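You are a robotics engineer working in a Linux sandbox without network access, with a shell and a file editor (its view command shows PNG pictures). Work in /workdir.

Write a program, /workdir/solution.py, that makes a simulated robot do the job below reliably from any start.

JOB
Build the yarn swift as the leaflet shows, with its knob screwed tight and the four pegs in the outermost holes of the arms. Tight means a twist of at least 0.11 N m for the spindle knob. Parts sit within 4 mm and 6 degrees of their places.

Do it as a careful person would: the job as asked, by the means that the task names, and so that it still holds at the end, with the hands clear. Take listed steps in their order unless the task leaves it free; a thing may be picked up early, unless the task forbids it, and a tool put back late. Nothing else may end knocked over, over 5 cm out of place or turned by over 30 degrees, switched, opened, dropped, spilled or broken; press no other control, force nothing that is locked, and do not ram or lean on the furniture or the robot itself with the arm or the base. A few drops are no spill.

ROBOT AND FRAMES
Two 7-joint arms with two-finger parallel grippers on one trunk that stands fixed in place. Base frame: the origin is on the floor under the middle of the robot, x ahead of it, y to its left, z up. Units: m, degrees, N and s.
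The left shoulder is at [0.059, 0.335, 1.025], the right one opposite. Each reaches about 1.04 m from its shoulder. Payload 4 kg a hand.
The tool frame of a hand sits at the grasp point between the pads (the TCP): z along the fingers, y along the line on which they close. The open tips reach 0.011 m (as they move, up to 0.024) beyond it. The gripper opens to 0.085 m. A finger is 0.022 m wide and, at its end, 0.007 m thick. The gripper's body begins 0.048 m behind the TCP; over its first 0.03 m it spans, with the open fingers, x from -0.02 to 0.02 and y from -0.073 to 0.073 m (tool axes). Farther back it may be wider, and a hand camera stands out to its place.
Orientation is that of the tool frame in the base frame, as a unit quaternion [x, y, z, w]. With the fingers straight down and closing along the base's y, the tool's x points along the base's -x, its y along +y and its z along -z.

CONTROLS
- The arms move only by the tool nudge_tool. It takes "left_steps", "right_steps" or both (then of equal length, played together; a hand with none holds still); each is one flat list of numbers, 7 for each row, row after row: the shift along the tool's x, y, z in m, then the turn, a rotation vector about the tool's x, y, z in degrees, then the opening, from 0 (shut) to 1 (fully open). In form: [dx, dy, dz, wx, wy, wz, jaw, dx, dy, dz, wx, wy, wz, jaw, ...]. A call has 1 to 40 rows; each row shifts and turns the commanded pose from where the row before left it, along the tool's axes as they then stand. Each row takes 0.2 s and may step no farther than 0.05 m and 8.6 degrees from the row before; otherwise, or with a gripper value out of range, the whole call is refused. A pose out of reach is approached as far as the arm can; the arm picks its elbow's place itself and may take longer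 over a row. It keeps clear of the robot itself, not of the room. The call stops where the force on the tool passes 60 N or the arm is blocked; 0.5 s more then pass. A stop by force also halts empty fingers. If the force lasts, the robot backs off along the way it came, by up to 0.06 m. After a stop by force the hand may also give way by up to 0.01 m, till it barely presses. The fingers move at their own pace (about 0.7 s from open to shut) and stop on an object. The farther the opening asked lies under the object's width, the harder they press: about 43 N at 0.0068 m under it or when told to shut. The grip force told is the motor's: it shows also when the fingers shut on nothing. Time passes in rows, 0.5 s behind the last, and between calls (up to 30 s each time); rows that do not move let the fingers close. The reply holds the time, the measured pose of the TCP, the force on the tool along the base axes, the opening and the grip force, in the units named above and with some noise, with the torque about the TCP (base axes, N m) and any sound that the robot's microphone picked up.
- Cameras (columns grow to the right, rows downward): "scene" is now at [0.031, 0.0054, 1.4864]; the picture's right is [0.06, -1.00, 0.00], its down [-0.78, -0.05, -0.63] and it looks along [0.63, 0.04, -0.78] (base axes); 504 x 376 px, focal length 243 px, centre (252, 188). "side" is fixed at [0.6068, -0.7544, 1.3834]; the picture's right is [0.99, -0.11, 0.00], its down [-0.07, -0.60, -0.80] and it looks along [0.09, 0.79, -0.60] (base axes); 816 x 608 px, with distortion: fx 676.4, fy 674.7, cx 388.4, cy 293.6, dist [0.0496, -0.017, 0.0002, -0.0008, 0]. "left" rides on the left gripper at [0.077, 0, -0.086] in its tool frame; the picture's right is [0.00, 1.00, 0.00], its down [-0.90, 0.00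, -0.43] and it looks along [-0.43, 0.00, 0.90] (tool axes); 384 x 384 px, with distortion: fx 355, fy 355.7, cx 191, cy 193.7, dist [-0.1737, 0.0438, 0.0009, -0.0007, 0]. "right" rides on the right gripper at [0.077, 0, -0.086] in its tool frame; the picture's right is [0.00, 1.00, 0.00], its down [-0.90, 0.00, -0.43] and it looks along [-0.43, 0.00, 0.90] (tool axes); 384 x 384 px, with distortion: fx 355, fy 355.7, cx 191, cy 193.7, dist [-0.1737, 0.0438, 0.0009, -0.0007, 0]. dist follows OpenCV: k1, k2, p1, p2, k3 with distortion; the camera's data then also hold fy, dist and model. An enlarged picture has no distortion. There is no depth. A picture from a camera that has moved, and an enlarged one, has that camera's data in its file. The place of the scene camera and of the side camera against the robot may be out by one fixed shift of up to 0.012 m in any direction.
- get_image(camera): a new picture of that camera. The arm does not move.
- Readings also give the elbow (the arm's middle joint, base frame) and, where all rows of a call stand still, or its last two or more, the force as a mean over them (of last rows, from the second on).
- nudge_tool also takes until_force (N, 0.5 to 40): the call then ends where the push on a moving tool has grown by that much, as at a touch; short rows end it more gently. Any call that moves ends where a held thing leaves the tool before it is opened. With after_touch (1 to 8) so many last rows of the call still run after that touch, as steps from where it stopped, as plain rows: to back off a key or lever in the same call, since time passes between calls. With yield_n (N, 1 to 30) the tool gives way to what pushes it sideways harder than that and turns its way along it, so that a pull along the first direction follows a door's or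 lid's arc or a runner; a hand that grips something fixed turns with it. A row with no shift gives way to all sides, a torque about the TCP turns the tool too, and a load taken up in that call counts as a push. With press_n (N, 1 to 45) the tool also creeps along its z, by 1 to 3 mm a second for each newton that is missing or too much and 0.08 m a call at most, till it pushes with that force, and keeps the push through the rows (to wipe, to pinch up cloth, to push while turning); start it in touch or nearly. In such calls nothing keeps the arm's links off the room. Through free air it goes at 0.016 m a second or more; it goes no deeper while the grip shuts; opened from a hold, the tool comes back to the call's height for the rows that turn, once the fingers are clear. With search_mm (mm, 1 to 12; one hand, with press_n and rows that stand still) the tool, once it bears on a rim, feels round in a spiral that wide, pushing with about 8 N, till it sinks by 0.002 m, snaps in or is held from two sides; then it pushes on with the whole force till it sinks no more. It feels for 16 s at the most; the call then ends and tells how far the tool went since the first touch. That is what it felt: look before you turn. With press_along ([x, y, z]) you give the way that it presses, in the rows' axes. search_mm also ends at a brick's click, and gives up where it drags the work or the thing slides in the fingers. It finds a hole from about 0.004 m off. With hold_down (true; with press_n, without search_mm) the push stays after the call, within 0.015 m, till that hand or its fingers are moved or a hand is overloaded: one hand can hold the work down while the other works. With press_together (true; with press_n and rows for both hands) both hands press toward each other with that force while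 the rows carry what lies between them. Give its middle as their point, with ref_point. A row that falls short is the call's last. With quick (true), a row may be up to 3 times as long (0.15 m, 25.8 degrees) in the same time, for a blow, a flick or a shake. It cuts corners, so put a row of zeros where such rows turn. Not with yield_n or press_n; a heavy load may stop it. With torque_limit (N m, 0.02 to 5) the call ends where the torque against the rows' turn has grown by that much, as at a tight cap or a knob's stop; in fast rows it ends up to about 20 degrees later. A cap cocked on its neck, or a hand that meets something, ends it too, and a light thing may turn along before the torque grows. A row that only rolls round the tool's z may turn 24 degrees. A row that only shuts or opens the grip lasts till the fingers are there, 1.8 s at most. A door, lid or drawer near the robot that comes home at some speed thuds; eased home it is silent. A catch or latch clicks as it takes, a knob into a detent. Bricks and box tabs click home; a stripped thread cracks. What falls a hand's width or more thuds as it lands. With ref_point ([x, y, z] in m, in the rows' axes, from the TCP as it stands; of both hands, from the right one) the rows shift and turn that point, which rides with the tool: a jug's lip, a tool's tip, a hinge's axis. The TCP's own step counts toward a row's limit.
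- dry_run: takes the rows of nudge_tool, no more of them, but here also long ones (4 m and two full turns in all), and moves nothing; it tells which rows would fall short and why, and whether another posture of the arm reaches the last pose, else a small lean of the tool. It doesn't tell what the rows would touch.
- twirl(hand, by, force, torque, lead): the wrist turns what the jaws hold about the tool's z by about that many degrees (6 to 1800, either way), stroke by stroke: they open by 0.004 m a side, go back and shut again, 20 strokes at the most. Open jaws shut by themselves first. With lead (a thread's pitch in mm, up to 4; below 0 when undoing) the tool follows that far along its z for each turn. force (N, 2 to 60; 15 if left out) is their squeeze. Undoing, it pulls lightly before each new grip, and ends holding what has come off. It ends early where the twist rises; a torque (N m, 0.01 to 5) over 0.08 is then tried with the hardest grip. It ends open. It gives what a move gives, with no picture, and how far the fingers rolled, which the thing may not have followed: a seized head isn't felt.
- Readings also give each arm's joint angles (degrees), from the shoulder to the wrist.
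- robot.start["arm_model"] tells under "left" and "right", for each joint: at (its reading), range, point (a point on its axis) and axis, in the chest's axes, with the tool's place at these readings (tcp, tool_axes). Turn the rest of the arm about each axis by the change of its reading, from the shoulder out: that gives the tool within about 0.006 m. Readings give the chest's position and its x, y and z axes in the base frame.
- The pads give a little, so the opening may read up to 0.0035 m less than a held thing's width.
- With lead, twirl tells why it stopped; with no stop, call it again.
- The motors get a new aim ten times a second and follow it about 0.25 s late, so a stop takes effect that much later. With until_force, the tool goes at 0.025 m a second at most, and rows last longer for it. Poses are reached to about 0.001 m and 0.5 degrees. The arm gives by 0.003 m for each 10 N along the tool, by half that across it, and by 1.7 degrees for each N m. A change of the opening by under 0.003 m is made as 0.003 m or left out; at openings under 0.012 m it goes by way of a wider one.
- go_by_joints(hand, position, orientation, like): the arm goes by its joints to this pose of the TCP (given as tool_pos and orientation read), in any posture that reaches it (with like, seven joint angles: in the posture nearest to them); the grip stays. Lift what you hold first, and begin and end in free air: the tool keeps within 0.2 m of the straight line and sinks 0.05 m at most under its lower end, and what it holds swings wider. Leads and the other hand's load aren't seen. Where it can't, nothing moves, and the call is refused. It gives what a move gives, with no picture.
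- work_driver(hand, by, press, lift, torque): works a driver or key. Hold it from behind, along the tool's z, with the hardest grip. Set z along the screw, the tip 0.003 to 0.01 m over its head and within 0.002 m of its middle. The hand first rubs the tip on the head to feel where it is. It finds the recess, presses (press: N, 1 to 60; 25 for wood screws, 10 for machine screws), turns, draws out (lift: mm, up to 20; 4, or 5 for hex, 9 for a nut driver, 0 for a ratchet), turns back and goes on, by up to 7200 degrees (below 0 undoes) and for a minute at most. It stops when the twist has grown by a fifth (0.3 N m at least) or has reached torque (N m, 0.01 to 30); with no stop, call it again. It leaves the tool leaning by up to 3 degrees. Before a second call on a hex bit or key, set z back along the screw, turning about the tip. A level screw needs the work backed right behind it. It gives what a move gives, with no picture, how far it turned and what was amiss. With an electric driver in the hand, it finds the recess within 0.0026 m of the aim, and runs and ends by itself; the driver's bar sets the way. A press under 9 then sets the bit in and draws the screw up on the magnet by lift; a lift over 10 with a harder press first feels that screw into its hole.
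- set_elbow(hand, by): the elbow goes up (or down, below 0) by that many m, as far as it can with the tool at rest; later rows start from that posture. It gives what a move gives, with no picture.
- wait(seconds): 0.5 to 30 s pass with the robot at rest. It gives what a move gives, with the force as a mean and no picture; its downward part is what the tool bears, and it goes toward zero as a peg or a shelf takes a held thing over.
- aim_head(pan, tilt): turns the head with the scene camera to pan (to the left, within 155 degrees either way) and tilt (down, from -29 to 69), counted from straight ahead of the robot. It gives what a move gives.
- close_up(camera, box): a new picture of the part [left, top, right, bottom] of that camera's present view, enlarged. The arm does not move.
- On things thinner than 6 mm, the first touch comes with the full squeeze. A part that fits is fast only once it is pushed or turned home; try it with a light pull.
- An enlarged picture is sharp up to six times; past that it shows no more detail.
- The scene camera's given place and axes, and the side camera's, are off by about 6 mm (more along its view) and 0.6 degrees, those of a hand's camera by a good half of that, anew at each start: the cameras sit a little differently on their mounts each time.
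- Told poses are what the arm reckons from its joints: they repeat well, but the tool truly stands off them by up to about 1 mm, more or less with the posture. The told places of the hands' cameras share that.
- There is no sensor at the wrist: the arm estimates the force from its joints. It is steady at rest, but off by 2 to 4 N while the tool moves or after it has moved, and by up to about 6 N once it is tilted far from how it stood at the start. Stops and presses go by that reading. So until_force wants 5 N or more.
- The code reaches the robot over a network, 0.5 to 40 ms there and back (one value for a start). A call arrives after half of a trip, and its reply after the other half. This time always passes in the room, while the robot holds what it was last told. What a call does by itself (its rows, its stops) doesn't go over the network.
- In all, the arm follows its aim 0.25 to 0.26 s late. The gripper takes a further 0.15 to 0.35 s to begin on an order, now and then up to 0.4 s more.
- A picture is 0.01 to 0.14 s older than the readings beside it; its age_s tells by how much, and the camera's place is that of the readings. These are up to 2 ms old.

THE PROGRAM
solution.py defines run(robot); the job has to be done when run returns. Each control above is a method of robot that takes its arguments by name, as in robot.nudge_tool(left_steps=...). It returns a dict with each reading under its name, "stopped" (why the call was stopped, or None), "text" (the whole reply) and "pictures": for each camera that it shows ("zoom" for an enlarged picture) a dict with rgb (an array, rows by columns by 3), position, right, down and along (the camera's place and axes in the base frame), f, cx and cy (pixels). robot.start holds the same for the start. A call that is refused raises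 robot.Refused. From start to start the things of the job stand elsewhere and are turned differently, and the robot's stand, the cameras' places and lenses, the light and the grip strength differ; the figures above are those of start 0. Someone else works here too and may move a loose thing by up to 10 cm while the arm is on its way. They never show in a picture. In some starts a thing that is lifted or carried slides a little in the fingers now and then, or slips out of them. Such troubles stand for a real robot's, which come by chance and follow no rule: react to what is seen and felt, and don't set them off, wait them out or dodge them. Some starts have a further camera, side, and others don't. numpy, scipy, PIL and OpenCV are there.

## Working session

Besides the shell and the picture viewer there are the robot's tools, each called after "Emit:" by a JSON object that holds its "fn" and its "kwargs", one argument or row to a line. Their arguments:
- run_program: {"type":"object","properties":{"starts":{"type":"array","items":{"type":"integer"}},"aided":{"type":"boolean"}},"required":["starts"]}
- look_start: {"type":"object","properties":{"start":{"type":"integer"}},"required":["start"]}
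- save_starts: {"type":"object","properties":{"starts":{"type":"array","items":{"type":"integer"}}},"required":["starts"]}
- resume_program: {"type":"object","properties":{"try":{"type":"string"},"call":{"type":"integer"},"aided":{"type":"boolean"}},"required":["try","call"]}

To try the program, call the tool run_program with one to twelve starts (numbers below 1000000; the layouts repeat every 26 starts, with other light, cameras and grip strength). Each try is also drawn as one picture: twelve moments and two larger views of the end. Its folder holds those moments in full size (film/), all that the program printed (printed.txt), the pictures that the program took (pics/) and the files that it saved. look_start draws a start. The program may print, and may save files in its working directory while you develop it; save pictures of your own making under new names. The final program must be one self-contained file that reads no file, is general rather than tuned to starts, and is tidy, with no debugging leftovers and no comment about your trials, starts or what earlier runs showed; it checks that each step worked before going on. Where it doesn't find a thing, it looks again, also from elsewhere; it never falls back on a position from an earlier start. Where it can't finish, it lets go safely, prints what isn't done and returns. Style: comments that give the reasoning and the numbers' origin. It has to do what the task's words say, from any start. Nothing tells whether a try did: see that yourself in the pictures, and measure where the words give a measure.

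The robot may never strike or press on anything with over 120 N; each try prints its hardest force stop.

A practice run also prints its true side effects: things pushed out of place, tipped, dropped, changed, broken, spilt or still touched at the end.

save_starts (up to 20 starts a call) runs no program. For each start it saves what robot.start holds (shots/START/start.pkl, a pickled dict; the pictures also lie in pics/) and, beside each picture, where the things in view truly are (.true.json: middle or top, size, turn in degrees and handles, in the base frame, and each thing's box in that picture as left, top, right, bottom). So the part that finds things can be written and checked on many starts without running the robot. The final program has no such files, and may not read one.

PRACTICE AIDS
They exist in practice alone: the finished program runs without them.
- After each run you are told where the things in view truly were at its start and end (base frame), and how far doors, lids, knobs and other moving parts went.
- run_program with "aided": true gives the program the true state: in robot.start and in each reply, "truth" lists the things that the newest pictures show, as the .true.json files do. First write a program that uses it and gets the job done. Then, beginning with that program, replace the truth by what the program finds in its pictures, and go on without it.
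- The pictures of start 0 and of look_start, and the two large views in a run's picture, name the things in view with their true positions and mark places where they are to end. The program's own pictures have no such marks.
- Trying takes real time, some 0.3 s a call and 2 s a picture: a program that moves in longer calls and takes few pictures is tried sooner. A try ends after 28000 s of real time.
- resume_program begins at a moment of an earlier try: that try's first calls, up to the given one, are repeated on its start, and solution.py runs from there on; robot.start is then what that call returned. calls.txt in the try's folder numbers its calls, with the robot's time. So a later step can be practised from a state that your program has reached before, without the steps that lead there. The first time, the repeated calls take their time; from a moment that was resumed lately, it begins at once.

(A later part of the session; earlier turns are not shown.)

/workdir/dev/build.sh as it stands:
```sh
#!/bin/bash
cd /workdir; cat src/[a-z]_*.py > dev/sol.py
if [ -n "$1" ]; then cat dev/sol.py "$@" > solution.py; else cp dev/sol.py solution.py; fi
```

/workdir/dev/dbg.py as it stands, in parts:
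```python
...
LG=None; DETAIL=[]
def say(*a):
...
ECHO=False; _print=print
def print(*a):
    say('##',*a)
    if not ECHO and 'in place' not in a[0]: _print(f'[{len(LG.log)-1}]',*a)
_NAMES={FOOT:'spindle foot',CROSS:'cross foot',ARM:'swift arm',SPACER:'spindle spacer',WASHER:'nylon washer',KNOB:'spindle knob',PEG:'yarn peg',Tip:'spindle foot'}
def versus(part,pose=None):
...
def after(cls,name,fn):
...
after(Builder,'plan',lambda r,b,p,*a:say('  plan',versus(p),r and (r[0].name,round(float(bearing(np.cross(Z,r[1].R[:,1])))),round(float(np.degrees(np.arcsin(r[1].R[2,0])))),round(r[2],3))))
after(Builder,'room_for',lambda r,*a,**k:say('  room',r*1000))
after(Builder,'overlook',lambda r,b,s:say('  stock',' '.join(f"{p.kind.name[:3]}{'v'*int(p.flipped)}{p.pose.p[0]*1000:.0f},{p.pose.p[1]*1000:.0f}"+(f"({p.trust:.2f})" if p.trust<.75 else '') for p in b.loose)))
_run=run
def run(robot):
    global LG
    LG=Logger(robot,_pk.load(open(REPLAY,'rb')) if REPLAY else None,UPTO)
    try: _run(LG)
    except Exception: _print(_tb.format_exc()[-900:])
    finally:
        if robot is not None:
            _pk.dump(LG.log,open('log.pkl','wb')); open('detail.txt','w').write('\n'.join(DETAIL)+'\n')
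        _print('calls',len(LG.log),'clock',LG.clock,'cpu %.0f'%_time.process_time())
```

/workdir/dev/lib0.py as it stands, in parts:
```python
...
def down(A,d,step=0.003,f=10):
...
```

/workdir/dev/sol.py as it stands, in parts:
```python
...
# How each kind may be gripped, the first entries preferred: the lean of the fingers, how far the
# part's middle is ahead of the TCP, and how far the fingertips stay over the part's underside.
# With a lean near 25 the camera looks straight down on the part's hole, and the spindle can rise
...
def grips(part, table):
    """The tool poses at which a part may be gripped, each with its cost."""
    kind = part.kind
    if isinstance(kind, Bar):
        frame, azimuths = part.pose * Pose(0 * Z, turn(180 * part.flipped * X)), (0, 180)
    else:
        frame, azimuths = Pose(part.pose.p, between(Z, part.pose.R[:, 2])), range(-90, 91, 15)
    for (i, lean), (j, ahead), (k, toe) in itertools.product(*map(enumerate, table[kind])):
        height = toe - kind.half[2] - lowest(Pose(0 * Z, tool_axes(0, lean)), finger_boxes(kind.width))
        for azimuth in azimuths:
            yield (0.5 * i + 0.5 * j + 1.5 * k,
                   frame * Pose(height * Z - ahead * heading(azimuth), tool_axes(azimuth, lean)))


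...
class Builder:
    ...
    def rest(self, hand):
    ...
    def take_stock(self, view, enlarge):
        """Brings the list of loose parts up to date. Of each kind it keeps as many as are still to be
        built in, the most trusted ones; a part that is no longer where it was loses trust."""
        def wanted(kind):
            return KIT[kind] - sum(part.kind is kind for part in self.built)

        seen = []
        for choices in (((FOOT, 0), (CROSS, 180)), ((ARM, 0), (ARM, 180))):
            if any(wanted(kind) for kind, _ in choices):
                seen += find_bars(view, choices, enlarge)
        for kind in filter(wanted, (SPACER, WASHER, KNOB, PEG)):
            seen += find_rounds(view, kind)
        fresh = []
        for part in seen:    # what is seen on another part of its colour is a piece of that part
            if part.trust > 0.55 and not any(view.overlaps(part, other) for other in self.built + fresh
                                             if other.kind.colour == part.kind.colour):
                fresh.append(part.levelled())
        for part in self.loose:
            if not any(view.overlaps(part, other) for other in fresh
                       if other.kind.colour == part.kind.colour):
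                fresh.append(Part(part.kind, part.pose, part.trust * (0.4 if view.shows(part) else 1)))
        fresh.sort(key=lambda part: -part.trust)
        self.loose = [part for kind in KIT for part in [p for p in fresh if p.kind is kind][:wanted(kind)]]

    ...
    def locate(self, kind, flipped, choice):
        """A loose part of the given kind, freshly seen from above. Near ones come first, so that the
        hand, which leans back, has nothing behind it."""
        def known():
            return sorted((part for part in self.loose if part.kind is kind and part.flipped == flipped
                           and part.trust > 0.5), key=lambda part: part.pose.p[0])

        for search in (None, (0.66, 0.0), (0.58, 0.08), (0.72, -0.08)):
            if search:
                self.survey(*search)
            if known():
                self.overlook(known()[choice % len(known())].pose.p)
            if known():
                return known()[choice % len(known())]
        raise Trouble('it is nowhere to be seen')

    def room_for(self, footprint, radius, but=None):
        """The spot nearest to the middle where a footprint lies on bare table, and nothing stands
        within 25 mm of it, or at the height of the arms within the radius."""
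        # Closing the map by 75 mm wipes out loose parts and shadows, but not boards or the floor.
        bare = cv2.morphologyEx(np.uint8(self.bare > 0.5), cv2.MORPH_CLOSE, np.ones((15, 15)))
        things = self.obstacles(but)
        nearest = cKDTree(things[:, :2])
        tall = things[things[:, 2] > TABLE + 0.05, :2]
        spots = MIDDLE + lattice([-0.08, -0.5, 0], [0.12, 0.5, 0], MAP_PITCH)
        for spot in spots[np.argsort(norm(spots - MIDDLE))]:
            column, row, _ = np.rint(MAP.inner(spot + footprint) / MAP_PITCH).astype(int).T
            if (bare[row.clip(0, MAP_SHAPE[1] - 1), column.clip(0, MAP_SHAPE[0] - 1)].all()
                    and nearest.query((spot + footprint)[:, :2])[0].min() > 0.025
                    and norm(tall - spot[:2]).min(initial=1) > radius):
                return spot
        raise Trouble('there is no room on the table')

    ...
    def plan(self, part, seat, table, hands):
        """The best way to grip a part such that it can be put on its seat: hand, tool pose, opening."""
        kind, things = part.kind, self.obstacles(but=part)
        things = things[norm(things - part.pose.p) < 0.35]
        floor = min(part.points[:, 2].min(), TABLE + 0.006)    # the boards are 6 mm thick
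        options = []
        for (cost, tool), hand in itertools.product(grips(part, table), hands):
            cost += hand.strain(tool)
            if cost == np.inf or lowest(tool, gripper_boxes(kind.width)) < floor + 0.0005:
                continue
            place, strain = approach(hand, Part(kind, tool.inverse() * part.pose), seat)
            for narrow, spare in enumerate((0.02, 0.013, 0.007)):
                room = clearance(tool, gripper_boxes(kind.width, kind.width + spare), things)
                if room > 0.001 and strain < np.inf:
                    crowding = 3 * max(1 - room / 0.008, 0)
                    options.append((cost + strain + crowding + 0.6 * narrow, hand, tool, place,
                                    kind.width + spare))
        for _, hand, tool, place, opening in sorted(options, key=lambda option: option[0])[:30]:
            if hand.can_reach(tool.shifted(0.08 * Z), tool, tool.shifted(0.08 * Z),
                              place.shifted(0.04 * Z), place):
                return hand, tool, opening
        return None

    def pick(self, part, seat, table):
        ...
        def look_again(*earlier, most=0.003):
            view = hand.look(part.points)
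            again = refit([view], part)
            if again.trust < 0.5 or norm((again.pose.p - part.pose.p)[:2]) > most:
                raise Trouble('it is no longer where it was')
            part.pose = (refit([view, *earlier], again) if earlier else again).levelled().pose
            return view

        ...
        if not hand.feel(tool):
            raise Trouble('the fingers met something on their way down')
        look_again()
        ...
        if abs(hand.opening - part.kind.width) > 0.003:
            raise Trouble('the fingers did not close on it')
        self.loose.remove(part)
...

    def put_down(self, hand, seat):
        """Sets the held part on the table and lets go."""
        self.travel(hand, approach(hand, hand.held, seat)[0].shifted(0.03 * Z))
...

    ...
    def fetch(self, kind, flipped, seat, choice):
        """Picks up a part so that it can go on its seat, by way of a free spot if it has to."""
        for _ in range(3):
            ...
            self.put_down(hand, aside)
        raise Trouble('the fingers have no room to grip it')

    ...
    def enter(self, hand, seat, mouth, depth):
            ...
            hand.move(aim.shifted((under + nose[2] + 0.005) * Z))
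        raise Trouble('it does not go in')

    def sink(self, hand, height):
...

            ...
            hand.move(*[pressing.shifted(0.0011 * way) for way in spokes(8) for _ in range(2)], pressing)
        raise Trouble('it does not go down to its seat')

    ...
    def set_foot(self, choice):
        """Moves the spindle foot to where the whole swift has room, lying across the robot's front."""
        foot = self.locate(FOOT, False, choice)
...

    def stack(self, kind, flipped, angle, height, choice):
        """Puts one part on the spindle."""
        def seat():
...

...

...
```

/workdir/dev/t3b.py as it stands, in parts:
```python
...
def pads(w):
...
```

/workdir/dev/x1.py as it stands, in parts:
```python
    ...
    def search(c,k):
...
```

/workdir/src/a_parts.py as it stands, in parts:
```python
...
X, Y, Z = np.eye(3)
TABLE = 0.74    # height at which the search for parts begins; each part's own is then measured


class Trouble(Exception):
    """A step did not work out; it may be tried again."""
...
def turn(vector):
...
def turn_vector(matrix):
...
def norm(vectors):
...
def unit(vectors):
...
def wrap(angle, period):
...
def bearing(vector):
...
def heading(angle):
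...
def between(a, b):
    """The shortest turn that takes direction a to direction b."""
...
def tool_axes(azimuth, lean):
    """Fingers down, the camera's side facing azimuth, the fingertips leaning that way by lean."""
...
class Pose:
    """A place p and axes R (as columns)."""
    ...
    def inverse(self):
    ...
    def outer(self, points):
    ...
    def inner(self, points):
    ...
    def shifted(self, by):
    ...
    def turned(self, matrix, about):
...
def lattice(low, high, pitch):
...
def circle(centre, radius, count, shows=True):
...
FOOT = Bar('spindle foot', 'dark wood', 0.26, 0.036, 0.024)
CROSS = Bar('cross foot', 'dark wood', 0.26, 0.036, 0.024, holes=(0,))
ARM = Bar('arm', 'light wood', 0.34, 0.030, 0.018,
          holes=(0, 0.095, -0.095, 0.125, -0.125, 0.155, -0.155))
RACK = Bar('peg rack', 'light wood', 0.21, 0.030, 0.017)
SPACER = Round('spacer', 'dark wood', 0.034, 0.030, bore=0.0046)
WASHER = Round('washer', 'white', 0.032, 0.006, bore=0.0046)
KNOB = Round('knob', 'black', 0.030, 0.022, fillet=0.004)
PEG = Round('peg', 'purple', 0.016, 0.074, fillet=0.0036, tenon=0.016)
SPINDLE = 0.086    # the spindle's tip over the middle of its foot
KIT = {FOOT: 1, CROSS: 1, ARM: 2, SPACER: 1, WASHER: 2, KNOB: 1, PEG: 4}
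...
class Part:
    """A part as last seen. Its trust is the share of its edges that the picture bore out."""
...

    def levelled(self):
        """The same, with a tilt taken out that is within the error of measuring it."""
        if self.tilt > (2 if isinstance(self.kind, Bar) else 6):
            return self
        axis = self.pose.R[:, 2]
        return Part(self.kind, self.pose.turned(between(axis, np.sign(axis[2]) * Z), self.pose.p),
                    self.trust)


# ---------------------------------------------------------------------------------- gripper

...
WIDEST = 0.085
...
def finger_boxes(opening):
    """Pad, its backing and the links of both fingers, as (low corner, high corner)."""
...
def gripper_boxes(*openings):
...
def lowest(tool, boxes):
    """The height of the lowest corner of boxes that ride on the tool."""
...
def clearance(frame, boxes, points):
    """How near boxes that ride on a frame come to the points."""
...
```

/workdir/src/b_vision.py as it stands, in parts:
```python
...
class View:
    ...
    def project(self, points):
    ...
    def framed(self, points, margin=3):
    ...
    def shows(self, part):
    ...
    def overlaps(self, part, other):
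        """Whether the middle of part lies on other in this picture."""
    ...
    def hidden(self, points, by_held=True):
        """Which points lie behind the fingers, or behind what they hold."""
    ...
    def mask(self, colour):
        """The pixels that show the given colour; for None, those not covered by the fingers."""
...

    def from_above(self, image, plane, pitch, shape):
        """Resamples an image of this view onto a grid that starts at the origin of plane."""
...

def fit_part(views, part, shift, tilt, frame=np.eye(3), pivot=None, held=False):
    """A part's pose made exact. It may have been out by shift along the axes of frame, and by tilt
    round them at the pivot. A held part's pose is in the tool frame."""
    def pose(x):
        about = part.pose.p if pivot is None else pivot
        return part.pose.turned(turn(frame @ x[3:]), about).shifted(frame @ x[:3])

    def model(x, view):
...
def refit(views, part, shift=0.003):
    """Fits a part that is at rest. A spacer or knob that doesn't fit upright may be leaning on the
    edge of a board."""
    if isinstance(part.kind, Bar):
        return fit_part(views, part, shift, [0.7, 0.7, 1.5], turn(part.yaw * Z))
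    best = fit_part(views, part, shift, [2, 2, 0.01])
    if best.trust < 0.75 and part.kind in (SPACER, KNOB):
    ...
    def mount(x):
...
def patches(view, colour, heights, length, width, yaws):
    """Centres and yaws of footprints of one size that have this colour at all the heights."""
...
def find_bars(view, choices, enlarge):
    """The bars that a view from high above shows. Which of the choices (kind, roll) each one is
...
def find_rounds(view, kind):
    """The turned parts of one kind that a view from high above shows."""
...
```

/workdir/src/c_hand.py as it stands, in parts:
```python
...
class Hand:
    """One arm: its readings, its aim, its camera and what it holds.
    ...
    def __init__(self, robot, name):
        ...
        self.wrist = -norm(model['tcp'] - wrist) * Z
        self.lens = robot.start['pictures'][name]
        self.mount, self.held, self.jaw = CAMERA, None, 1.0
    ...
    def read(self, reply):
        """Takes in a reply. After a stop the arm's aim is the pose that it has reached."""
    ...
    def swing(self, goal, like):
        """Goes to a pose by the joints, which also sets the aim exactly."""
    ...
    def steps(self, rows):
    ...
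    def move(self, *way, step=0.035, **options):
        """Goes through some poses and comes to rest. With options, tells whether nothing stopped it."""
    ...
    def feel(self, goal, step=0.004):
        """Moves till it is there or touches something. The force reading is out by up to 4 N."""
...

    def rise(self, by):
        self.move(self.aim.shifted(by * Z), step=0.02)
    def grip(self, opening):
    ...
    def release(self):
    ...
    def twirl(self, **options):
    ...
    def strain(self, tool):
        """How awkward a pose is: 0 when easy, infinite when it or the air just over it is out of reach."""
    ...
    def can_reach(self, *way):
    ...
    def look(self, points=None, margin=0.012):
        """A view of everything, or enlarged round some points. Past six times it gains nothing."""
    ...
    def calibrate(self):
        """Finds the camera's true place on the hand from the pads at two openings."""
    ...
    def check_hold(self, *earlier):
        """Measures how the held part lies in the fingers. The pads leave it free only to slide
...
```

```bash
cd /workdir; python3 - <<'E'
p='src/b_vision.py'; s=open(p).read()
s=s.replace('''    """Fits a part that is at rest. A spacer or knob that doesn't fit upright may be leaning on the
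    edge of a board."""
    if isinstance(part.kind, Bar):
        return fit_part(views, part, shift, [0.7, 0.7, 1.5], turn(part.yaw * Z))
''','''    """Fits a part that is at rest. Bars lie flat; a spacer or knob that doesn't fit upright may be
    leaning on the edge of a board."""
    if isinstance(part.kind, Bar):
        return fit_part(views, part, shift, [0.01, 0.01, 1.5])
''')
s=s.replace('''def fit_part(views, part, shift, tilt, frame=np.eye(3), pivot=None, held=False):
    """A part's pose made exact. It may have been out by shift along the axes of frame, and by tilt
    round them at the pivot. A held part's pose is in the tool frame."""
    def pose(x):
        about = part.pose.p if pivot is None else pivot
        return part.pose.turned(turn(frame @ x[3:]), about).shifted(frame @ x[:3])
''','''def fit_part(views, part, shift, tilt, frame=np.eye(3), pivot=None, held=False):
    """A part's pose made exact. It may have been out by shift along the axes of frame, and by tilt
    round them at the pivot. A held part's pose is in the tool frame."""
    def pose(x):
        about = part.pose.p if pivot is None else pivot
        return part.pose.turned(turn(frame @ x[3:]), about).shifted(frame @ x[:3])
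''')
s=s.replace('''    def from_above(self''','''    def coloured(self, part):
        """The share of a part's place in this picture that has the part's colour."""
        points = part.points[self.framed(part.points) & ~self.hidden(part.points)]
        column, row = np.rint(self.project(points)).astype(int).T
        return self.mask(part.kind.colour)[row, column].sum() / max(len(points), 1)

    def from_above(self''')
open(p,'w').write(s)

p='src/a_parts.py'; s=open(p).read()
old=s[s.index("    def levelled(self):"):s.index("# ---------------------------------------------------------------------------------- gripper")]
s=s.replace(old,'''    def levelled(self):
        """The same, with a tilt taken out that is within the error of measuring it."""
        axis = self.pose.R[:, 2]
        level = self.pose.turned(between(axis, np.sign(axis[2]) * Z), self.pose.p)
        return Part(self.kind, level, self.trust) if self.tilt < 6 else self


''')
open(p,'w').write(s)

p='src/c_hand.py'; s=open(p).read()
s=s.replace('''    def rise(self''','''    def search(self):
        """Feels round under a light push till what is held sinks, and follows it till it bears again."""
        self.exact = False
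        self.read(self.robot.nudge_tool(**self.steps([([0] * 7, self.aim)] * 2), press_n=4, search_mm=2,
                                        press_along=(-Z @ self.pose.R).tolist()))

    def rise(self''')
open(p,'w').write(s)
E
cat > src/d_job.py <<'E'


# ------------------------------------------------------------------------------------ table

MIDDLE = np.array([0.635, -0.03, TABLE])    # both hands reach this, the right one with upright fingers
MAP, MAP_PITCH, MAP_SHAPE = Pose([0.4, -0.7, TABLE]), 0.005, (120, 280)


class Table:
    """What is known of the table: loose parts, built ones, the pegs' rack, and where it is bare."""

    def __init__(self):
        self.loose, self.built, self.fixtures = [], [], []
        self.bare = np.zeros(MAP_SHAPE[::-1], np.float32)

    def obstacles(self, but=None):
        parts = self.loose + self.built + self.fixtures
        return np.vstack([np.empty((0, 3))] + [part.points for part in parts if part is not but])

    def wanted(self, kind):
        return KIT[kind] - sum(part.kind is kind for part in self.built)

    def take_stock(self, view, enlarge):
        """Brings the list of loose parts up to date. Of each kind it keeps as many as are still to be
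        built in, the most trusted ones; a part that is no longer where it was loses trust."""
        def piece_of(part, others):
            return any(view.overlaps(part, other) for other in others
                       if other.kind.colour == part.kind.colour)

        # The table's grain passes for light wood in places; parts of that colour are known anyway.
        wood = view.mask('table') + view.mask('light wood')
        self.bare = np.maximum(self.bare, view.from_above(wood, MAP, MAP_PITCH, MAP_SHAPE))
        seen = []
        for choices in (((FOOT, 0), (CROSS, 180)), ((ARM, 0), (ARM, 180))):
            if any(self.wanted(kind) for kind, _ in choices):
                seen += find_bars(view, choices, enlarge)
        for kind in filter(self.wanted, (SPACER, WASHER, KNOB, PEG)):
            seen += find_rounds(view, kind)
        fresh = []
        for part in seen:
            if part.trust > 0.55 and not piece_of(part, self.built + fresh):
                fresh.append(part.levelled())
        old = [Part(part.kind, part.pose, part.trust * (0.4 if view.shows(part) else 1))
               for part in self.loose if not piece_of(part, fresh)]
        ranked = sorted(fresh + old, key=lambda part: -part.trust)
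        self.loose = [part for kind in KIT
                      for part in [p for p in ranked if p.kind is kind][:self.wanted(kind)]]

    def note_rack(self):
        """The rack is known by the row of pegs that stands in it."""
        pegs = np.array(sorted(part.pose.p.tolist() for part in self.loose if part.kind is PEG))
        if len(pegs) > 1:
            middle = [*pegs.mean(0)[:2], TABLE + BOARD + RACK.half[2]]
            self.fixtures.append(Part(RACK, Pose(middle, turn(bearing(pegs[-1] - pegs[0]) * Z))))

    def free_spots(self, footprint, radius, but=None):
        """The spots, from the middle outward, where a footprint lies on bare table with nothing within
        25 mm of it, and nothing tall within the radius. The part but is about to make room."""
        bare = cv2.morphologyEx(np.uint8(self.bare > 0.5), cv2.MORPH_CLOSE, np.ones((5, 5)))
        for column, row, _ in MAP.inner(but.points) / MAP_PITCH if but else ():
            cv2.circle(bare, (int(column), int(row)), 4, 1, -1)
        things = self.obstacles(but)
        nearest = cKDTree(things[:, :2])
        tall = things[things[:, 2] > TABLE + 0.05, :2]
        spots = MIDDLE + lattice([-0.09, -0.6, 0], [0.12, 0.6, 0], MAP_PITCH)
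        for spot in spots[np.argsort(norm(spots - MIDDLE))]:
            column, row, _ = np.rint(MAP.inner(spot + footprint) / MAP_PITCH).astype(int).T
            if (bare[row.clip(0, MAP_SHAPE[1] - 1), column.clip(0, MAP_SHAPE[0] - 1)].all()
                    and nearest.query((spot + footprint)[:, :2])[0].min() > 0.025
                    and norm(tall - spot[:2]).min(initial=1) > radius):
                yield spot

    def move_swift(self, shift, angle=0.0, first=0):
        """Shifts the built parts, and turns them about the spindle from the given one upward."""
        for part in self.built:
            part.pose = part.pose.shifted(shift)
        for part in self.built[first:]:
            part.pose = part.pose.turned(turn(angle * Z), self.built[0].pose.p)


# --------------------------------------------------------------------------------- handling

# How each kind may be gripped, the first entries preferred: the lean of the fingers, how far the
# part's middle is ahead of the TCP, and how far the fingertips stay over the part's underside.
# With a lean near 25 the camera looks straight down on the part's hole, and the spindle can rise
# in front of the gripper's body. Bars are held as near to their lap as the crossing bar allows,
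# since 0.5 N m turns them between the pads. The knob is held upright, for the wrist to turn it.
GRIPS = {FOOT: ((25, 15, 33), (0.055,), (0.008,)),
         CROSS: ((22, 14), (0.043, 0.06), (0.004, 0.012)),
         ARM: ((22, 14), (0.04, 0.055), (0.003, 0.008)),
         SPACER: ((30, 22, 38), (0.006,), (0.012,)),
         WASHER: ((30, 20, 12), (0.005,), (-0.003, 0.001)),
         KNOB: ((0,), (0.0,), (0.008,)),
         PEG: ((22, 28, 34), (0.006,), (0.043,))}
# Grips that only serve to bring a part out into the open.
MOVING_GRIPS = {FOOT: ((20, 5), (0.09, -0.06), (0.008,)),
                CROSS: ((20, 5), (0.0, -0.05, 0.1, -0.1), (0.004, 0.012)),
                ARM: ((20, 5), (0.0, -0.05, 0.11, -0.11, 0.145), (0.003, 0.008)),
                SPACER: ((10, 45, -10), (0.003,), (0.012, 0.018)),
                WASHER: ((0, 40), (0.0,), (0.001,)),
                KNOB: ((20, 30, 40), (0.004,), (0.008,)),
                PEG: ((10, 45), (0.003,), (0.043,))}
ELBOW_UP = (0, 20, 0, 100, 0, 35, 0)    # joint angles that leave room to both sides of the working pose


def grips(part, choices):
    """The tool poses at which a part may be gripped, each with its cost."""
    kind = part.kind
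    if isinstance(kind, Bar):
        frame, azimuths = part.pose * Pose(0 * Z, turn(180 * part.flipped * X)), (0, 180)
    else:
        frame, azimuths = Pose(part.pose.p, between(Z, part.pose.R[:, 2])), range(-90, 91, 15)
    for (i, lean), (j, ahead), (k, toe) in itertools.product(*map(enumerate, choices)):
        height = toe - kind.half[2] - lowest(Pose(0 * Z, tool_axes(0, lean)), finger_boxes(kind.width))
        for azimuth in azimuths:
            yield (0.5 * i + 0.5 * j + 1.5 * k,
                   frame * Pose(height * Z - ahead * heading(azimuth), tool_axes(azimuth, lean)))


def approach(hand, held, seat):
    """The easiest tool pose that puts a held part on its seat."""
    angles = (0, 180) if isinstance(held.kind, Bar) else range(0, 360, 15)
    return min((seat.turned(turn(angle * Z), seat.p) * held.pose.inverse() for angle in angles),
               key=hand.strain)


class Handler:
    """Finds loose parts, picks them up and puts them down."""

    def __init__(self, robot):
        self.hands = [Hand(robot, 'left'), Hand(robot, 'right')]
        self.table = Table()

    def get_ready(self):
        for hand in self.hands:
            hand.swing(Pose([0.62, hand.side * 0.3, TABLE + 0.26], tool_axes(0, 25)), ELBOW_UP)
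        for hand in self.hands:
            for aside in (0, -0.15, 0.1):    # another background helps where the pads don't stand out
                hand.move(hand.home.shifted(aside * hand.side * Y))
                if hand.calibrate():
                    break
        self.survey(0.64, (0.38, 0.12, -0.1, -0.36))
        self.table.note_rack()

    def travel(self, hand, goal):
        """Up, across and down again, 15 mm clear of everything but no higher: a part that slips out
        should not fall far."""
        things = self.table.obstacles()
        gripper = gripper_boxes(hand.opening)
        if hand.held:
            kind = hand.held.kind
            load = np.array([[-kind.half - kind.tenon * Z, kind.half]])
        for height in max(hand.aim.p[2], goal.p[2]) + np.arange(0, 0.2, 0.01):
            a, b = (Pose([*pose.p[:2], height], pose.R) for pose in (hand.aim, goal))
            count = int(norm(a.p - b.p) / 0.02 + norm(turn_vector(a.R.T @ b.R)) / 8) + 2
            if all(clearance(tool, gripper, things) > 0.015 and
                   (not hand.held or clearance(tool * hand.held.pose, load, things) > 0.015)
                   for tool in (blend(a, b, share) for share in np.linspace(0, 1, count))):
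                break
        if not hand.exact:
            hand.move(a)
            hand.swing(a, hand.joints)
        hand.move(a, a, b, b, goal)    # a pause at each corner, as the arm follows 0.25 s late

    def make_way(self, hand):
        """Gets the other hand out of this one's way."""
        for other in self.hands:
            if other is not hand and norm(other.aim.p - other.home.p) > 0.01:
                self.travel(other, other.home)

    def overlook(self, spot):
        """Looks straight down on a spot from 0.4 m, which takes in 0.24 m all round."""
        hand = self.hands[0] if spot[1] > 0 else self.hands[1]
        self.make_way(hand)
        self.travel(hand, Pose([np.clip(spot[0] - 0.034, 0.55, 0.68), spot[1], TABLE + 0.29], hand.home.R))
        hand.grip(WIDEST)
        return hand, hand.look()

    def survey(self, x, ys):
        for y in ys:
            hand, view = self.overlook([x, y])
            self.table.take_stock(view, hand.look)

    def locate(self, kind, flipped, choice):
        """A loose part of the given kind, freshly seen from above. Near ones come first, so that the
        hand, which leans back, has nothing behind it."""
        def known():
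            parts = sorted((part for part in self.table.loose if part.kind is kind and part.trust > 0.5
                            and part.flipped == flipped), key=lambda part: part.pose.p[0])
            return parts and parts[choice % len(parts)]

        for x, ys in ((0, ()), (0.66, (0.36, 0.12, -0.1, -0.33)), (0.58, (-0.5, -0.22, 0.02, 0.25, 0.52))):
            self.survey(x, ys)
            if part := known():
                # A bar's notch shows best from a little to its side.
                side = part.pose.R[:, 1] * np.sign((MIDDLE - 0.1 * X - part.pose.p) @ part.pose.R[:, 1])
                spot = part.pose.p + 0.09 * side * isinstance(kind, Bar)
                self.survey(spot[0], [spot[1]])
            if part := known():
                return part
        raise Trouble('it is nowhere to be seen')

    def plan(self, part, seat, choices, hands):
        """The best way to grip a part such that it can be put on its seat: hand, tool pose, opening."""
        kind, things = part.kind, self.table.obstacles(but=part)
        things = things[norm(things - part.pose.p) < 0.35]
        floor = min(part.points[:, 2].min(), TABLE + BOARD)
        options = []
        for (cost, tool), hand in itertools.product(grips(part, choices), hands):
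            cost += hand.strain(tool)
            if cost == np.inf or lowest(tool, gripper_boxes(kind.width)) < floor + 0.0005:
                continue
            place = approach(hand, Part(kind, tool.inverse() * part.pose), seat)
            cost += hand.strain(place)
            for narrow, spare in enumerate((0.02, 0.013, 0.007)):
                room = clearance(tool, gripper_boxes(kind.width, kind.width + spare), things)
                if room > 0.001 and cost < np.inf:
                    crowding = 3 * max(1 - room / 0.008, 0)
                    options.append((cost + crowding + 0.6 * narrow, hand, tool, place, kind.width + spare))
        for _, hand, tool, place, opening in sorted(options, key=lambda option: option[0])[:30]:
            if hand.can_reach(tool.shifted(0.08 * Z), tool, tool.shifted(0.08 * Z),
                              place.shifted(0.04 * Z), place):
                return hand, tool, opening
        return None

    def pick(self, part, seat, choices):
        """Grips a part and lifts it. Returns the hand, or None if no grip fits.

        Someone may move the part while the hand is on its way. So it is looked at from the side, from
        just above, and once more between the open fingers, and has to be found in the same place.
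        """
        def look_again(*earlier, most=0.003):
            view = hand.look(part.points)
            again = refit([view], part)
            if again.trust < 0.5 or norm((again.pose.p - part.pose.p)[:2]) > most:
                raise Trouble('it is no longer where it was')
            part.pose = (refit([view, *earlier], again) if earlier else again).levelled().pose
            return view

        def above(by):
            """Straight over the grip, with the fingertips that far over the part."""
            return tool.shifted((part.points[:, 2].max() + by - lowest(tool, finger_boxes(0.03))) * Z)

        if not (plan := self.plan(part, seat, choices, self.hands)):
            return None
        hand, tool, opening = plan
        self.make_way(hand)
        side = unit(tool.R[:, 1] * (X + Y))
        self.travel(hand, above(0.04).shifted(0.04 * side * np.sign((hand.shoulder - tool.p) @ side)))
        first = look_again(most=0.008)
        self.travel(hand, above(0.02))
        look_again(first)
        if not (plan := self.plan(part, seat, choices, [hand])):
            return None
        _, tool, opening = plan
        hand.grip(opening)
        self.travel(hand, above(0.02))
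        if not hand.feel(tool):
            raise Trouble('the fingers met something on their way down')
        look_again()
        hand.grip(0)
        if abs(hand.opening - part.kind.width) > 0.003:
            raise Trouble('the fingers did not close on it')
        self.table.loose.remove(part)
        held = hand.pose.inverse() * part.pose
        hand.held = Part(part.kind, held.shifted(-held.p[1] * Y))    # the pads have centred it
        hand.rise(0.04)
        hand.check_hold()
        return hand

    def put_down(self, hand, seat):
        """Sets the held part on the table and lets go."""
        self.travel(hand, approach(hand, hand.held, seat).shifted(0.03 * Z))
        hand.check_hold()
        tool = approach(hand, hand.held, seat)
        hand.move(tool.shifted(0.02 * Z))
        hand.feel(tool.shifted(-0.001 * Z), step=0.003)
        part = Part(hand.held.kind, hand.pose * hand.held.pose).levelled()
        hand.release()
        self.table.loose.append(part)
        hand.rise(0.05)
        return part

    def free_seat(self, part, hand):
        """A pose in the open, within a hand's reach, where a part can stand with room for the fingers."""
        kind = part.kind
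        corner = (kind.half + [0.01 if isinstance(kind, Bar) else 0.03, 0.03, 0]) * (X + Y)
        for spot in self.table.free_spots(lattice(-corner, corner, 0.01), 0.09, but=part):
            if hand.strain(Pose(spot + 0.03 * Z, tool_axes(0, 0))) < 1:
                return Pose(spot + (kind.half[2] + kind.tenon) * Z, turn(180 * part.flipped * X))
        raise Trouble('there is no room on the table')

    def fetch(self, part, seat):
        """Picks up a part so that it can go on its seat, by way of a free spot if it has to."""
        if hand := self.pick(part, seat, GRIPS[part.kind]):
            return hand
        aside = self.free_seat(part, self.hands[0] if part.pose.p[1] > 0 else self.hands[1])
        if not (hand := self.pick(part, aside, GRIPS[part.kind])
                or self.pick(part, aside, MOVING_GRIPS[part.kind])):
            raise Trouble('the fingers have no room to grip it')
        if not (hand := self.pick(self.put_down(hand, aside), seat, GRIPS[part.kind])):
            raise Trouble('it cannot be brought to its place')
        return hand

    def recover(self):
        """After trouble, what a hand still holds goes to a free spot, and the hands go up."""
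        for hand in self.hands:
            if hand.held:
                self.put_down(hand, self.free_seat(Part(hand.held.kind, hand.pose * hand.held.pose), hand))
            elif hand.jaw == 0:
                hand.grip(hand.opening + 0.012)
            if hand.aim.p[2] < TABLE + 0.2:
                hand.rise(TABLE + 0.2 - hand.aim.p[2])


# --------------------------------------------------------------------------------- building

# What goes on the spindle, as the leaflet shows it: the kind, whether its notch looks down, its turn
# against the spindle foot, and the height of its middle over the foot's middle. The knob's is that
# at which its thread begins to take.
STACK = [(CROSS, True, 90, 0.0), (SPACER, False, 0, 0.027), (WASHER, False, 0, 0.045),
         (ARM, False, 45, 0.057), (ARM, True, 135, 0.057), (WASHER, False, 0, 0.069),
         (KNOB, False, 0, 0.091)]
KNOB_HOME = 0.084
OUTERMOST = 0.155


class Builder(Handler):
    """Puts the parts together."""

    def sight_target(self, hand, seat, target, point):
        """Holds the part level over its seat, and measures the target (the spindle's tip, or an arm by
        the hole at the given point) from two sides. Returns the target and the views of the hold."""
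        kind = hand.held.kind
        over = Pose([*seat.p[:2], point[2] + kind.half[2] + kind.tenon + 0.018], seat.R)
        tool = approach(hand, hand.held, over)
        side = unit(tool.R[:, 1] * (X + Y))
        # A bar hides the target unless it is held aside, a turned part unless it is held back.
        back, aside = (0, 0.036) if isinstance(kind, Bar) else (0.035, 0.022)
        views, holds = [], []
        for way in (1, -1):
            self.travel(hand, tool.shifted(way * aside * side - back * np.cross(Z, side)))
            views.append(hand.look(point, 0.012 if target.kind is Tip else 0.035))
            holds.append(hand.check_hold(*holds))
        found = fit_part(views, target, 0.003, [0.05, 0.5, 1], target.pose.R, point)
        if found.trust < 0.5:
            raise Trouble('the swift is no longer where it was')
        return found, holds

    def enter(self, hand, seat, mouth, arm=None):
        """Lowers the held part onto the spindle's tip, or into an arm's hole, at the point mouth. The
        hand can only stand on the millimetre grid: where the part catches, it tries the next point."""
        kind = hand.held.kind
        under = kind.half[2] + kind.tenon
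        nose = 0 * Z if seat.R[2, 2] < 0 else -under * Z    # under a notch, the hole starts halfway
        for attempt in range(6):
            over = Pose(mouth + (under + 0.005) * Z, seat.R)
            if isinstance(kind, Bar):
                axes = approach(hand, hand.held, over).R
            else:
                axes = between((hand.pose * hand.held.pose).R[:, 2], Z) @ hand.pose.R
            hand.move(Pose(over.p - axes @ hand.held.pose.p, axes))
            ideal = mouth - hand.pose.R @ hand.held.pose.outer(nose)
            grid = ideal.round(3) + lattice([-0.001, -0.001, 0], [0.001, 0.001, 0], 0.001)
            aim = Pose(grid[np.argsort(norm(grid - ideal))[attempt]], hand.aim.R)
            hand.move(Pose([*aim.p[:2], hand.aim.p[2]], aim.R))
            hand.feel(aim.shifted(-0.007 * Z), step=0.002)
            hand.check_hold()
            level = mouth[2]
            if arm:    # an arm gives way under a peg that misses, with no force to speak of
                rocked = fit_part([hand.look(mouth, 0.035)], arm, 0.0005, [0.05, 2, 0.5], arm.pose.R)
                level = rocked.pose.outer(arm.pose.inner(mouth))[2]
            if (hand.pose * hand.held.pose).outer(nose)[2] < level - 0.003:
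                return
            hand.move(aim.shifted((under + nose[2] + 0.005) * Z))
        raise Trouble('it does not go in')

    def sink(self, hand, height):
        """Lowers the held part till its middle is at the given height. Half laps have only 0.3 mm of
        play, less than the arm's steps: they catch at the corners and again halfway down."""
        def left():
            return (hand.pose * hand.held.pose).p[2] - height

        hand.feel(Pose([*hand.aim.p[:2], hand.pose.p[2] - left()], hand.aim.R), step=0.003)
        for _ in range(5):
            hand.check_hold()
            if left() < 0.0025:
                return
            if hand.held.kind is PEG:
                break
            hand.search()
        raise Trouble('it does not go down to its seat')

    def inspect(self, hand, part):
        """Measures a part of the swift from two sides, with the camera 0.19 m over the swift's top.
        A fit where the part's colour is missing gets no trust."""
        top = max(other.points[:, 2].max() for other in [part] + self.table.built[:1])
        axes = hand.aim.R
        place = [*part.pose.p[:2], top] - axes @ hand.mount.outer(0.19 * Z)
        views = []
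        for way in (1, -1):
            self.travel(hand, Pose(place + way * 0.025 * axes[:, 1], axes))
            views.append(hand.look(part.points))
        found = refit(views, part)
        found.trust *= hand.look().coloured(found) > 0.4
        return found

    def install(self, kind, seat, put):
        """Fetches a part, has put(hand) take it to the pose that seat() gives, and checks it there."""
        part = None
        for attempt in range(7):
            hand = None
            try:
                part = part or self.locate(kind, seat().R[2, 2] < 0, attempt // 2)
                hand = self.fetch(part, seat())
                put(hand)
            except Trouble as trouble:
                print(f'{kind.name}: {trouble}')
                self.recover()
                self.follow_swift()
            part = None
            if hand:    # even a part that slipped out may have found its place
                self.make_way(hand)
                self.table.fixtures.append(Part(kind, seat()))
                found = self.inspect(hand, self.table.fixtures[-1])
                self.table.fixtures.pop()
                if found.trust > 0.45 and norm(found.pose.p - seat().p) < 0.004 and found.tilt < 6:
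                    self.table.loose = [other for other in self.table.loose
                                        if norm(other.pose.p - found.pose.p) > 0.01]
                    self.table.built.append(found.levelled())
                    print(f'{kind.name}: in place')
                    return hand
        raise Trouble(f'the {kind.name} could not be put in place')

    def follow_swift(self):
        """Finds the swift anew from above, in case it has been pushed or its arms have spun."""
        built = self.table.built
        if not built:
            return
        _, view = self.overlook(built[0].pose.p)
        for index, bar in enumerate(built):
            if bar.kind in (FOOT, ARM) and not bar.flipped:
                heights = bar.pose.p[2] + np.array([-0.5, 1]) * bar.kind.half[2]
                for centre, yaw in patches(view, bar.kind.colour, heights, bar.kind.length,
                                           bar.kind.width, range(0, 180, 2)):
                    shift = (centre - bar.pose.p) * (X + Y)
                    if norm(shift) < (0.11 if bar.kind is FOOT else 0.015):
                        angle = wrap(yaw - bar.yaw, 90)
                        guess = bar.pose.turned(turn(angle * Z), bar.pose.p).shifted(shift)
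                        found = refit([view], Part(bar.kind, guess))
                        self.table.move_swift((found.pose.p - bar.pose.p) * (X + Y) * (index == 0),
                                              wrap(found.yaw - bar.yaw, 90), index)
                        break

    def set_foot(self):
        """Moves the spindle foot to where the whole swift has room, lying across the robot's front."""
        foot = self.locate(FOOT, False, 0)
        bar = lattice([-0.135, -0.025, 0], [0.135, 0.025, 0], 0.01)
        spots = self.table.free_spots(np.vstack([bar, bar[:, [1, 0, 2]]]), ARM.half[0] + 0.02, but=foot)
        if (spot := next(spots, None)) is None:
            raise Trouble('there is no room on the table')
        seat = Pose(spot + FOOT.half[2] * Z, turn(90 * Z))
        self.install(FOOT, lambda: seat, lambda hand: self.put_down(hand, seat))

    def stack(self, kind, flipped, angle, height):
        """Puts one part on the spindle."""
        foot, last = self.table.built[0], self.table.built[-1]

        def seat():
            # A bar with its notch down has to lie square to the bar before it, however that one lies.
            yaw = last.yaw + 90 if flipped else foot.yaw + angle
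            return Pose(foot.pose.p + height * Z, turn(yaw * Z) @ turn(180 * flipped * X))

        def put(hand):
            expected = foot.pose.p + SPINDLE * Z
            tip, views = self.sight_target(hand, seat(), Part(Tip, Pose(expected)), expected)
            self.table.move_swift(tip.pose.p - expected)
            if flipped:
                self.table.move_swift(0 * Z, wrap(refit(views, last, 0.001).yaw - last.yaw, 180), -1)
            self.enter(hand, seat(), tip.pose.p)
            if kind is KNOB:    # a turn and a half keep it on the thread
                hand.twirl(by=540, force=15, torque=TWIST, lead=1.25)
                hand.grip(KNOB.width + 0.016)
            else:    # the fingertips stand out 3 mm under a washer, so that slides the last of the way
                self.sink(hand, seat().p[2] + (0.004 if kind is WASHER else 0.0005))
                hand.release()
            hand.rise(0.05)

        return self.install(kind, seat, put)

    def tighten(self, hand):
        """Turns the knob down its 1.25 mm thread, some five turns more, until it is tight."""
        foot, knob = self.table.built[0], self.table.built[-1]
        for _ in range(3):
            _, tool = min(grips(knob, GRIPS[KNOB]), key=lambda grip: hand.strain(grip[1]))
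            self.travel(hand, tool.shifted(0.035 * Z))
            tight = False
            if hand.feel(tool):
                for _ in range(3):
                    hand.twirl(by=1080, force=15, torque=TWIST, lead=1.25)
                    if hand.stopped:
                        tight = 'torque asked for' in hand.stopped
                        break
            hand.grip(KNOB.width + 0.016)
            hand.rise(0.05)
            knob.pose = knob.pose.shifted((foot.pose.p[2] + KNOB_HOME - knob.pose.p[2]) * Z * tight)
            knob.pose = self.inspect(hand, knob).levelled().pose
            if tight and abs(knob.pose.p[2] - foot.pose.p[2] - KNOB_HOME) < 0.003:
                print('knob: tight')
                return
        raise Trouble('the knob did not get tight')

    def set_peg(self, arm, end):
        """Puts a peg into the outermost hole at one end of an arm."""
        def mouth():
            return arm.pose.outer(end * OUTERMOST * X) + ARM.half[2] * Z

        def put(hand):
            found, _ = self.sight_target(hand, Pose(mouth()), arm, mouth())
            hole = found.pose.outer(arm.pose.inner(mouth()))
            spun = bearing(hole - arm.pose.p) - bearing(mouth() - arm.pose.p)
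            self.table.move_swift(0 * Z, wrap(spun, 360), LOWER_ARM)
            self.enter(hand, Pose(hole), hole, found)
            self.sink(hand, hole[2] + PEG.half[2] + 0.001)
            hand.release()
            hand.rise(0.05)

        self.install(PEG, lambda: Pose(mouth() + PEG.half[2] * Z), put)

    def build(self):
        self.get_ready()
        self.set_foot()
        for layer in STACK:
            hand = self.stack(*layer)
        self.tighten(hand)
        self.follow_swift()
        for arm in self.table.built[LOWER_ARM:LOWER_ARM + 2]:
            far = np.sign(arm.pose.R[0, 0])
            self.set_peg(arm, far)
            self.set_peg(arm, -far)
        for hand in self.hands:
            self.travel(hand, hand.home)


def run(robot):
    Builder(robot).build()
E
python3 - <<'E'
p='/workdir/src/d_job.py'; s=open(p).read()
s=s.replace("KNOB_HOME = 0.084\n","KNOB_HOME = 0.084\nTWIST = 0.2\nLOWER_ARM = 4\n")
open(p,'w').write(s)
p='/workdir/src/a_parts.py'; s=open(p).read()
s=s.replace("each part's own is then measured\n","each part's own is then measured\nBOARD = 0.006    # thickness of the two boards that the parts are laid out on\n")
open(p,'w').write(s)
p='/workdir/src/c_hand.py'; s=open(p).read()
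s=s.replace("        self.lens =","        self.home = Pose([0.58, self.side * 0.4, TABLE + 0.29], tool_axes(0, 25))\n        self.lens =")
open(p,'w').write(s)
p='/workdir/dev/dbg.py'; s=open(p).read()
s=s.replace("after(Builder,'room_for',lambda r,*a,**k:say('  room',r*1000))\n","after(Builder,'free_seat',lambda r,*a,**k:say('  free seat',r.p*1000))\nafter(Hand,'search',lambda r,h:say('  search',LG.last.get('the '+h.name+' tool went since the first touch')))\nafter(Builder,'follow_swift',lambda r,b:say('  swift',*[versus(p) for p in b.table.built if p.kind in(FOOT,ARM) and not p.flipped]))\n")
s=s.replace("after(Builder,'overlook',lambda r,b,s:","after(Table,'take_stock',lambda r,b,*s:")
s=s.replace("if not ECHO and 'in place' not in a[0]","if not ECHO and ': in place' not in a[0] and ': tight' not in a[0]")
s=s.replace("_tb.format_exc()[-900:]","_tb.format_exc()[-400:]")
open(p,'w').write(s)
E
dev/build.sh dev/dbg.py; python3 -c "import solution"
```

```text
(no output)
```

Emit:
{"fn": "run_program", "kwargs": {
  "starts": [0,6,9],
  "aided": true
}}

```text
start 0: the program ran to its end; ended at 930 s after 566 calls; force stops 0; side effects: none; picture: runs/020_start0/film.png
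truly, at the start (base frame, m): spindle foot middle [0.678, -0.037, 0.789], turned 156.0 degrees; cross foot middle [0.69, 0.225, 0.758], turned 1.0 degrees; spindle spacer middle [0.536, -0.324, 0.755], turned 141.0 degrees; nylon washer middle [0.735, -0.335, 0.757], turned -90.0 degrees; nylon washer middle [0.795, -0.335, 0.757], turned -90.0 degrees; swift arm middle [0.688, 0.293, 0.755], turned 1.0 degrees; swift arm middle [0.687, 0.359, 0.755], turned 1.0 degrees; yarn peg middle [0.615, -0.255, 0.792], turned -90.0 degrees; yarn peg middle [0.672, -0.255, 0.792], turned -90.0 degrees; yarn peg middle [0.729, -0.255, 0.792], turned -90.0 degrees; yarn peg middle [0.786, -0.255, 0.792], turned -90.0 degrees; spindle knob middle [0.672, -0.335, 0.757], turned 0.0 degrees; arm board middle [0.688, 0.293, 0.743], turned -89.0 degrees; peg board middle [0.7, -0.295, 0.751], turned -90.0 degrees
truly, at the end (base frame, m): spindle foot middle [0.631, -0.025, 0.789], turned -97.0 degrees; cross foot middle [0.631, -0.025, 0.752], turned -7.0 degrees; spindle spacer middle [0.631, -0.026, 0.779], turned 132.0 degrees; nylon washer middle [0.631, -0.026, 0.797], turned -108.0 degrees; nylon washer middle [0.631, -0.025, 0.821], turned -117.0 degrees; swift arm middle [0.63, -0.026, 0.809], turned -51.0 degrees; swift arm middle [0.63, -0.025, 0.809], turned 40.0 degrees; yarn peg middle [0.738, -0.144, 0.854], turned -129.0 degrees; yarn peg middle [0.532, 0.094, 0.848], turned -92.0 degrees; yarn peg middle [0.749, 0.073, 0.848], turned -76.0 degrees; yarn peg middle [0.511, -0.125, 0.848], turned -89.0 degrees; spindle knob middle [0.631, -0.025, 0.836], turned 25.0 degrees; arm board middle [0.688, 0.293, 0.743], turned -89.0 degrees; peg board middle [0.7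, -0.295, 0.751], turned -90.0 degrees
[102] cross foot: it does not lie in the fingers as it should
[132] cross foot: it is no longer where it was
calls 567 clock 930.1 cpu 46

start 6: the program ran to its end; ended at 876 s after 507 calls; force stops 0; side effects: none; picture: runs/020_start6/film.png
truly, at the start (base frame, m): spindle foot middle [0.697, -0.005, 0.789], turned 125.0 degrees; cross foot middle [0.698, 0.275, 0.758], turned -5.0 degrees; spindle spacer middle [0.541, -0.204, 0.755], turned -95.0 degrees; nylon washer middle [0.735, -0.285, 0.757], turned -90.0 degrees; nylon washer middle [0.795, -0.285, 0.757], turned -90.0 degrees; swift arm middle [0.703, 0.343, 0.755], turned -5.0 degrees; swift arm middle [0.708, 0.409, 0.755], turned -5.0 degrees; yarn peg middle [0.615, -0.205, 0.792], turned -90.0 degrees; yarn peg middle [0.672, -0.205, 0.792], turned -90.0 degrees; yarn peg middle [0.729, -0.205, 0.792], turned -90.0 degrees; yarn peg middle [0.786, -0.205, 0.792], turned -90.0 degrees; spindle knob middle [0.611, -0.262, 0.757], turned -15.0 degrees; peg board middle [0.7, -0.245, 0.751], turned -90.0 degrees; arm board middle [0.703, 0.343, 0.743], turned -95.0 degrees
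truly, at the end (base frame, m): spindle foot middle [0.635, -0.01, 0.789], turned 91.0 degrees; cross foot middle [0.635, -0.01, 0.752], turned 0.0 degrees; spindle spacer middle [0.635, -0.01, 0.779], turned -89.0 degrees; nylon washer middle [0.634, -0.01, 0.797], turned -93.0 degrees; nylon washer middle [0.635, -0.009, 0.821], turned -107.0 degrees; swift arm middle [0.634, -0.01, 0.809], turned -47.0 degrees; swift arm middle [0.634, -0.01, 0.809], turned 42.0 degrees; yarn peg middle [0.756, -0.048, 0.785], turned 72.0 degrees; yarn peg middle [0.519, 0.104, 0.851], turned -63.0 degrees; yarn peg middle [0.758, 0.056, 0.748], turned -43.0 degrees; yarn peg middle [0.518, -0.113, 0.846], turned -150.0 degrees; spindle knob middle [0.635, -0.01, 0.836], turned -60.0 degrees; arm board middle [0.703, 0.343, 0.743], turned -95.0 degrees; peg board middle [0.701, -0.245, 0.751], turned -90.0 degrees
[117] spacer: it is no longer where it was
calls 508 clock 875.8 cpu 43

start 9: the program ran to its end; ended at 535 s after 360 calls; force stops 0; side effects: none; picture: runs/020_start9/film.png
truly, at the start (base frame, m): spindle foot middle [0.687, -0.038, 0.789], turned 176.0 degrees; cross foot middle [0.706, 0.176, 0.758], turned 2.0 degrees; spindle spacer middle [0.568, -0.356, 0.76], turned 148.0 degrees; nylon washer middle [0.735, -0.385, 0.757], turned -90.0 degrees; nylon washer middle [0.795, -0.385, 0.757], turned -90.0 degrees; swift arm middle [0.704, 0.244, 0.755], turned 2.0 degrees; swift arm middle [0.702, 0.31, 0.755], turned 2.0 degrees; yarn peg middle [0.615, -0.305, 0.792], turned -90.0 degrees; yarn peg middle [0.672, -0.305, 0.792], turned -90.0 degrees; yarn peg middle [0.729, -0.305, 0.792], turned -90.0 degrees; yarn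 peg middle [0.786, -0.305, 0.792], turned -90.0 degrees; spindle knob middle [0.672, -0.385, 0.757], turned 0.0 degrees; peg board middle [0.7, -0.345, 0.751], turned -90.0 degrees
truly, at the end (base frame, m): spindle foot middle [0.633, -0.026, 0.789], turned -90.0 degrees; cross foot middle [0.633, -0.025, 0.752], turned 1.0 degrees; spindle spacer middle [0.632, -0.025, 0.779], turned 150.0 degrees; nylon washer middle [0.632, -0.025, 0.797], turned -105.0 degrees; nylon washer middle [0.79, -0.379, 0.76], turned -105.0 degrees; swift arm middle [0.632, -0.026, 0.809], turned -48.0 degrees; swift arm middle [0.632, -0.026, 0.809], turned 42.0 degrees; yarn peg middle [0.615, -0.305, 0.792], turned -90.0 degrees; yarn peg middle [0.672, -0.305, 0.792], turned -90.0 degrees; yarn peg middle [0.844, -0.297, 0.748], turned -164.0 degrees; yarn peg middle [1.075, -0.317, 0.748], turned -129.0 degrees; spindle knob middle [0.672, -0.385, 0.757], turned 0.0 degrees; arm board middle [0.704, 0.244, 0.743], turned -88.0 degrees; peg board middle [0.701, -0.345, 0.751], turned -90.0 degrees
[279] washer: it is no longer where it was
[289] washer: it is no longer where it was
[316] washer: it is no longer where it was
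[326] washer: it is no longer where it was
[336] washer: it is no longer where it was
[346] washer: it is no longer where it was
[356] washer: it is no longer where it was
ot).build()
    ~~~~~~~~~~~~~~~~~~~~^^
  File "solution.py", line 1300, in build
    hand = self.stack(*layer)
  File "solution.py", line 1255, in stack
    return self.install(kind, seat, put)
           ~~~~~~~~~~~~^^^^^^^^^^^^^^^^^
  File "solution.py", line 1199, in install
    raise Trouble(f'the {kind.name} could not be put in place')
<run_path>.Trouble: the washer could not be put in place

calls 361 clock 535.2 cpu 45
```

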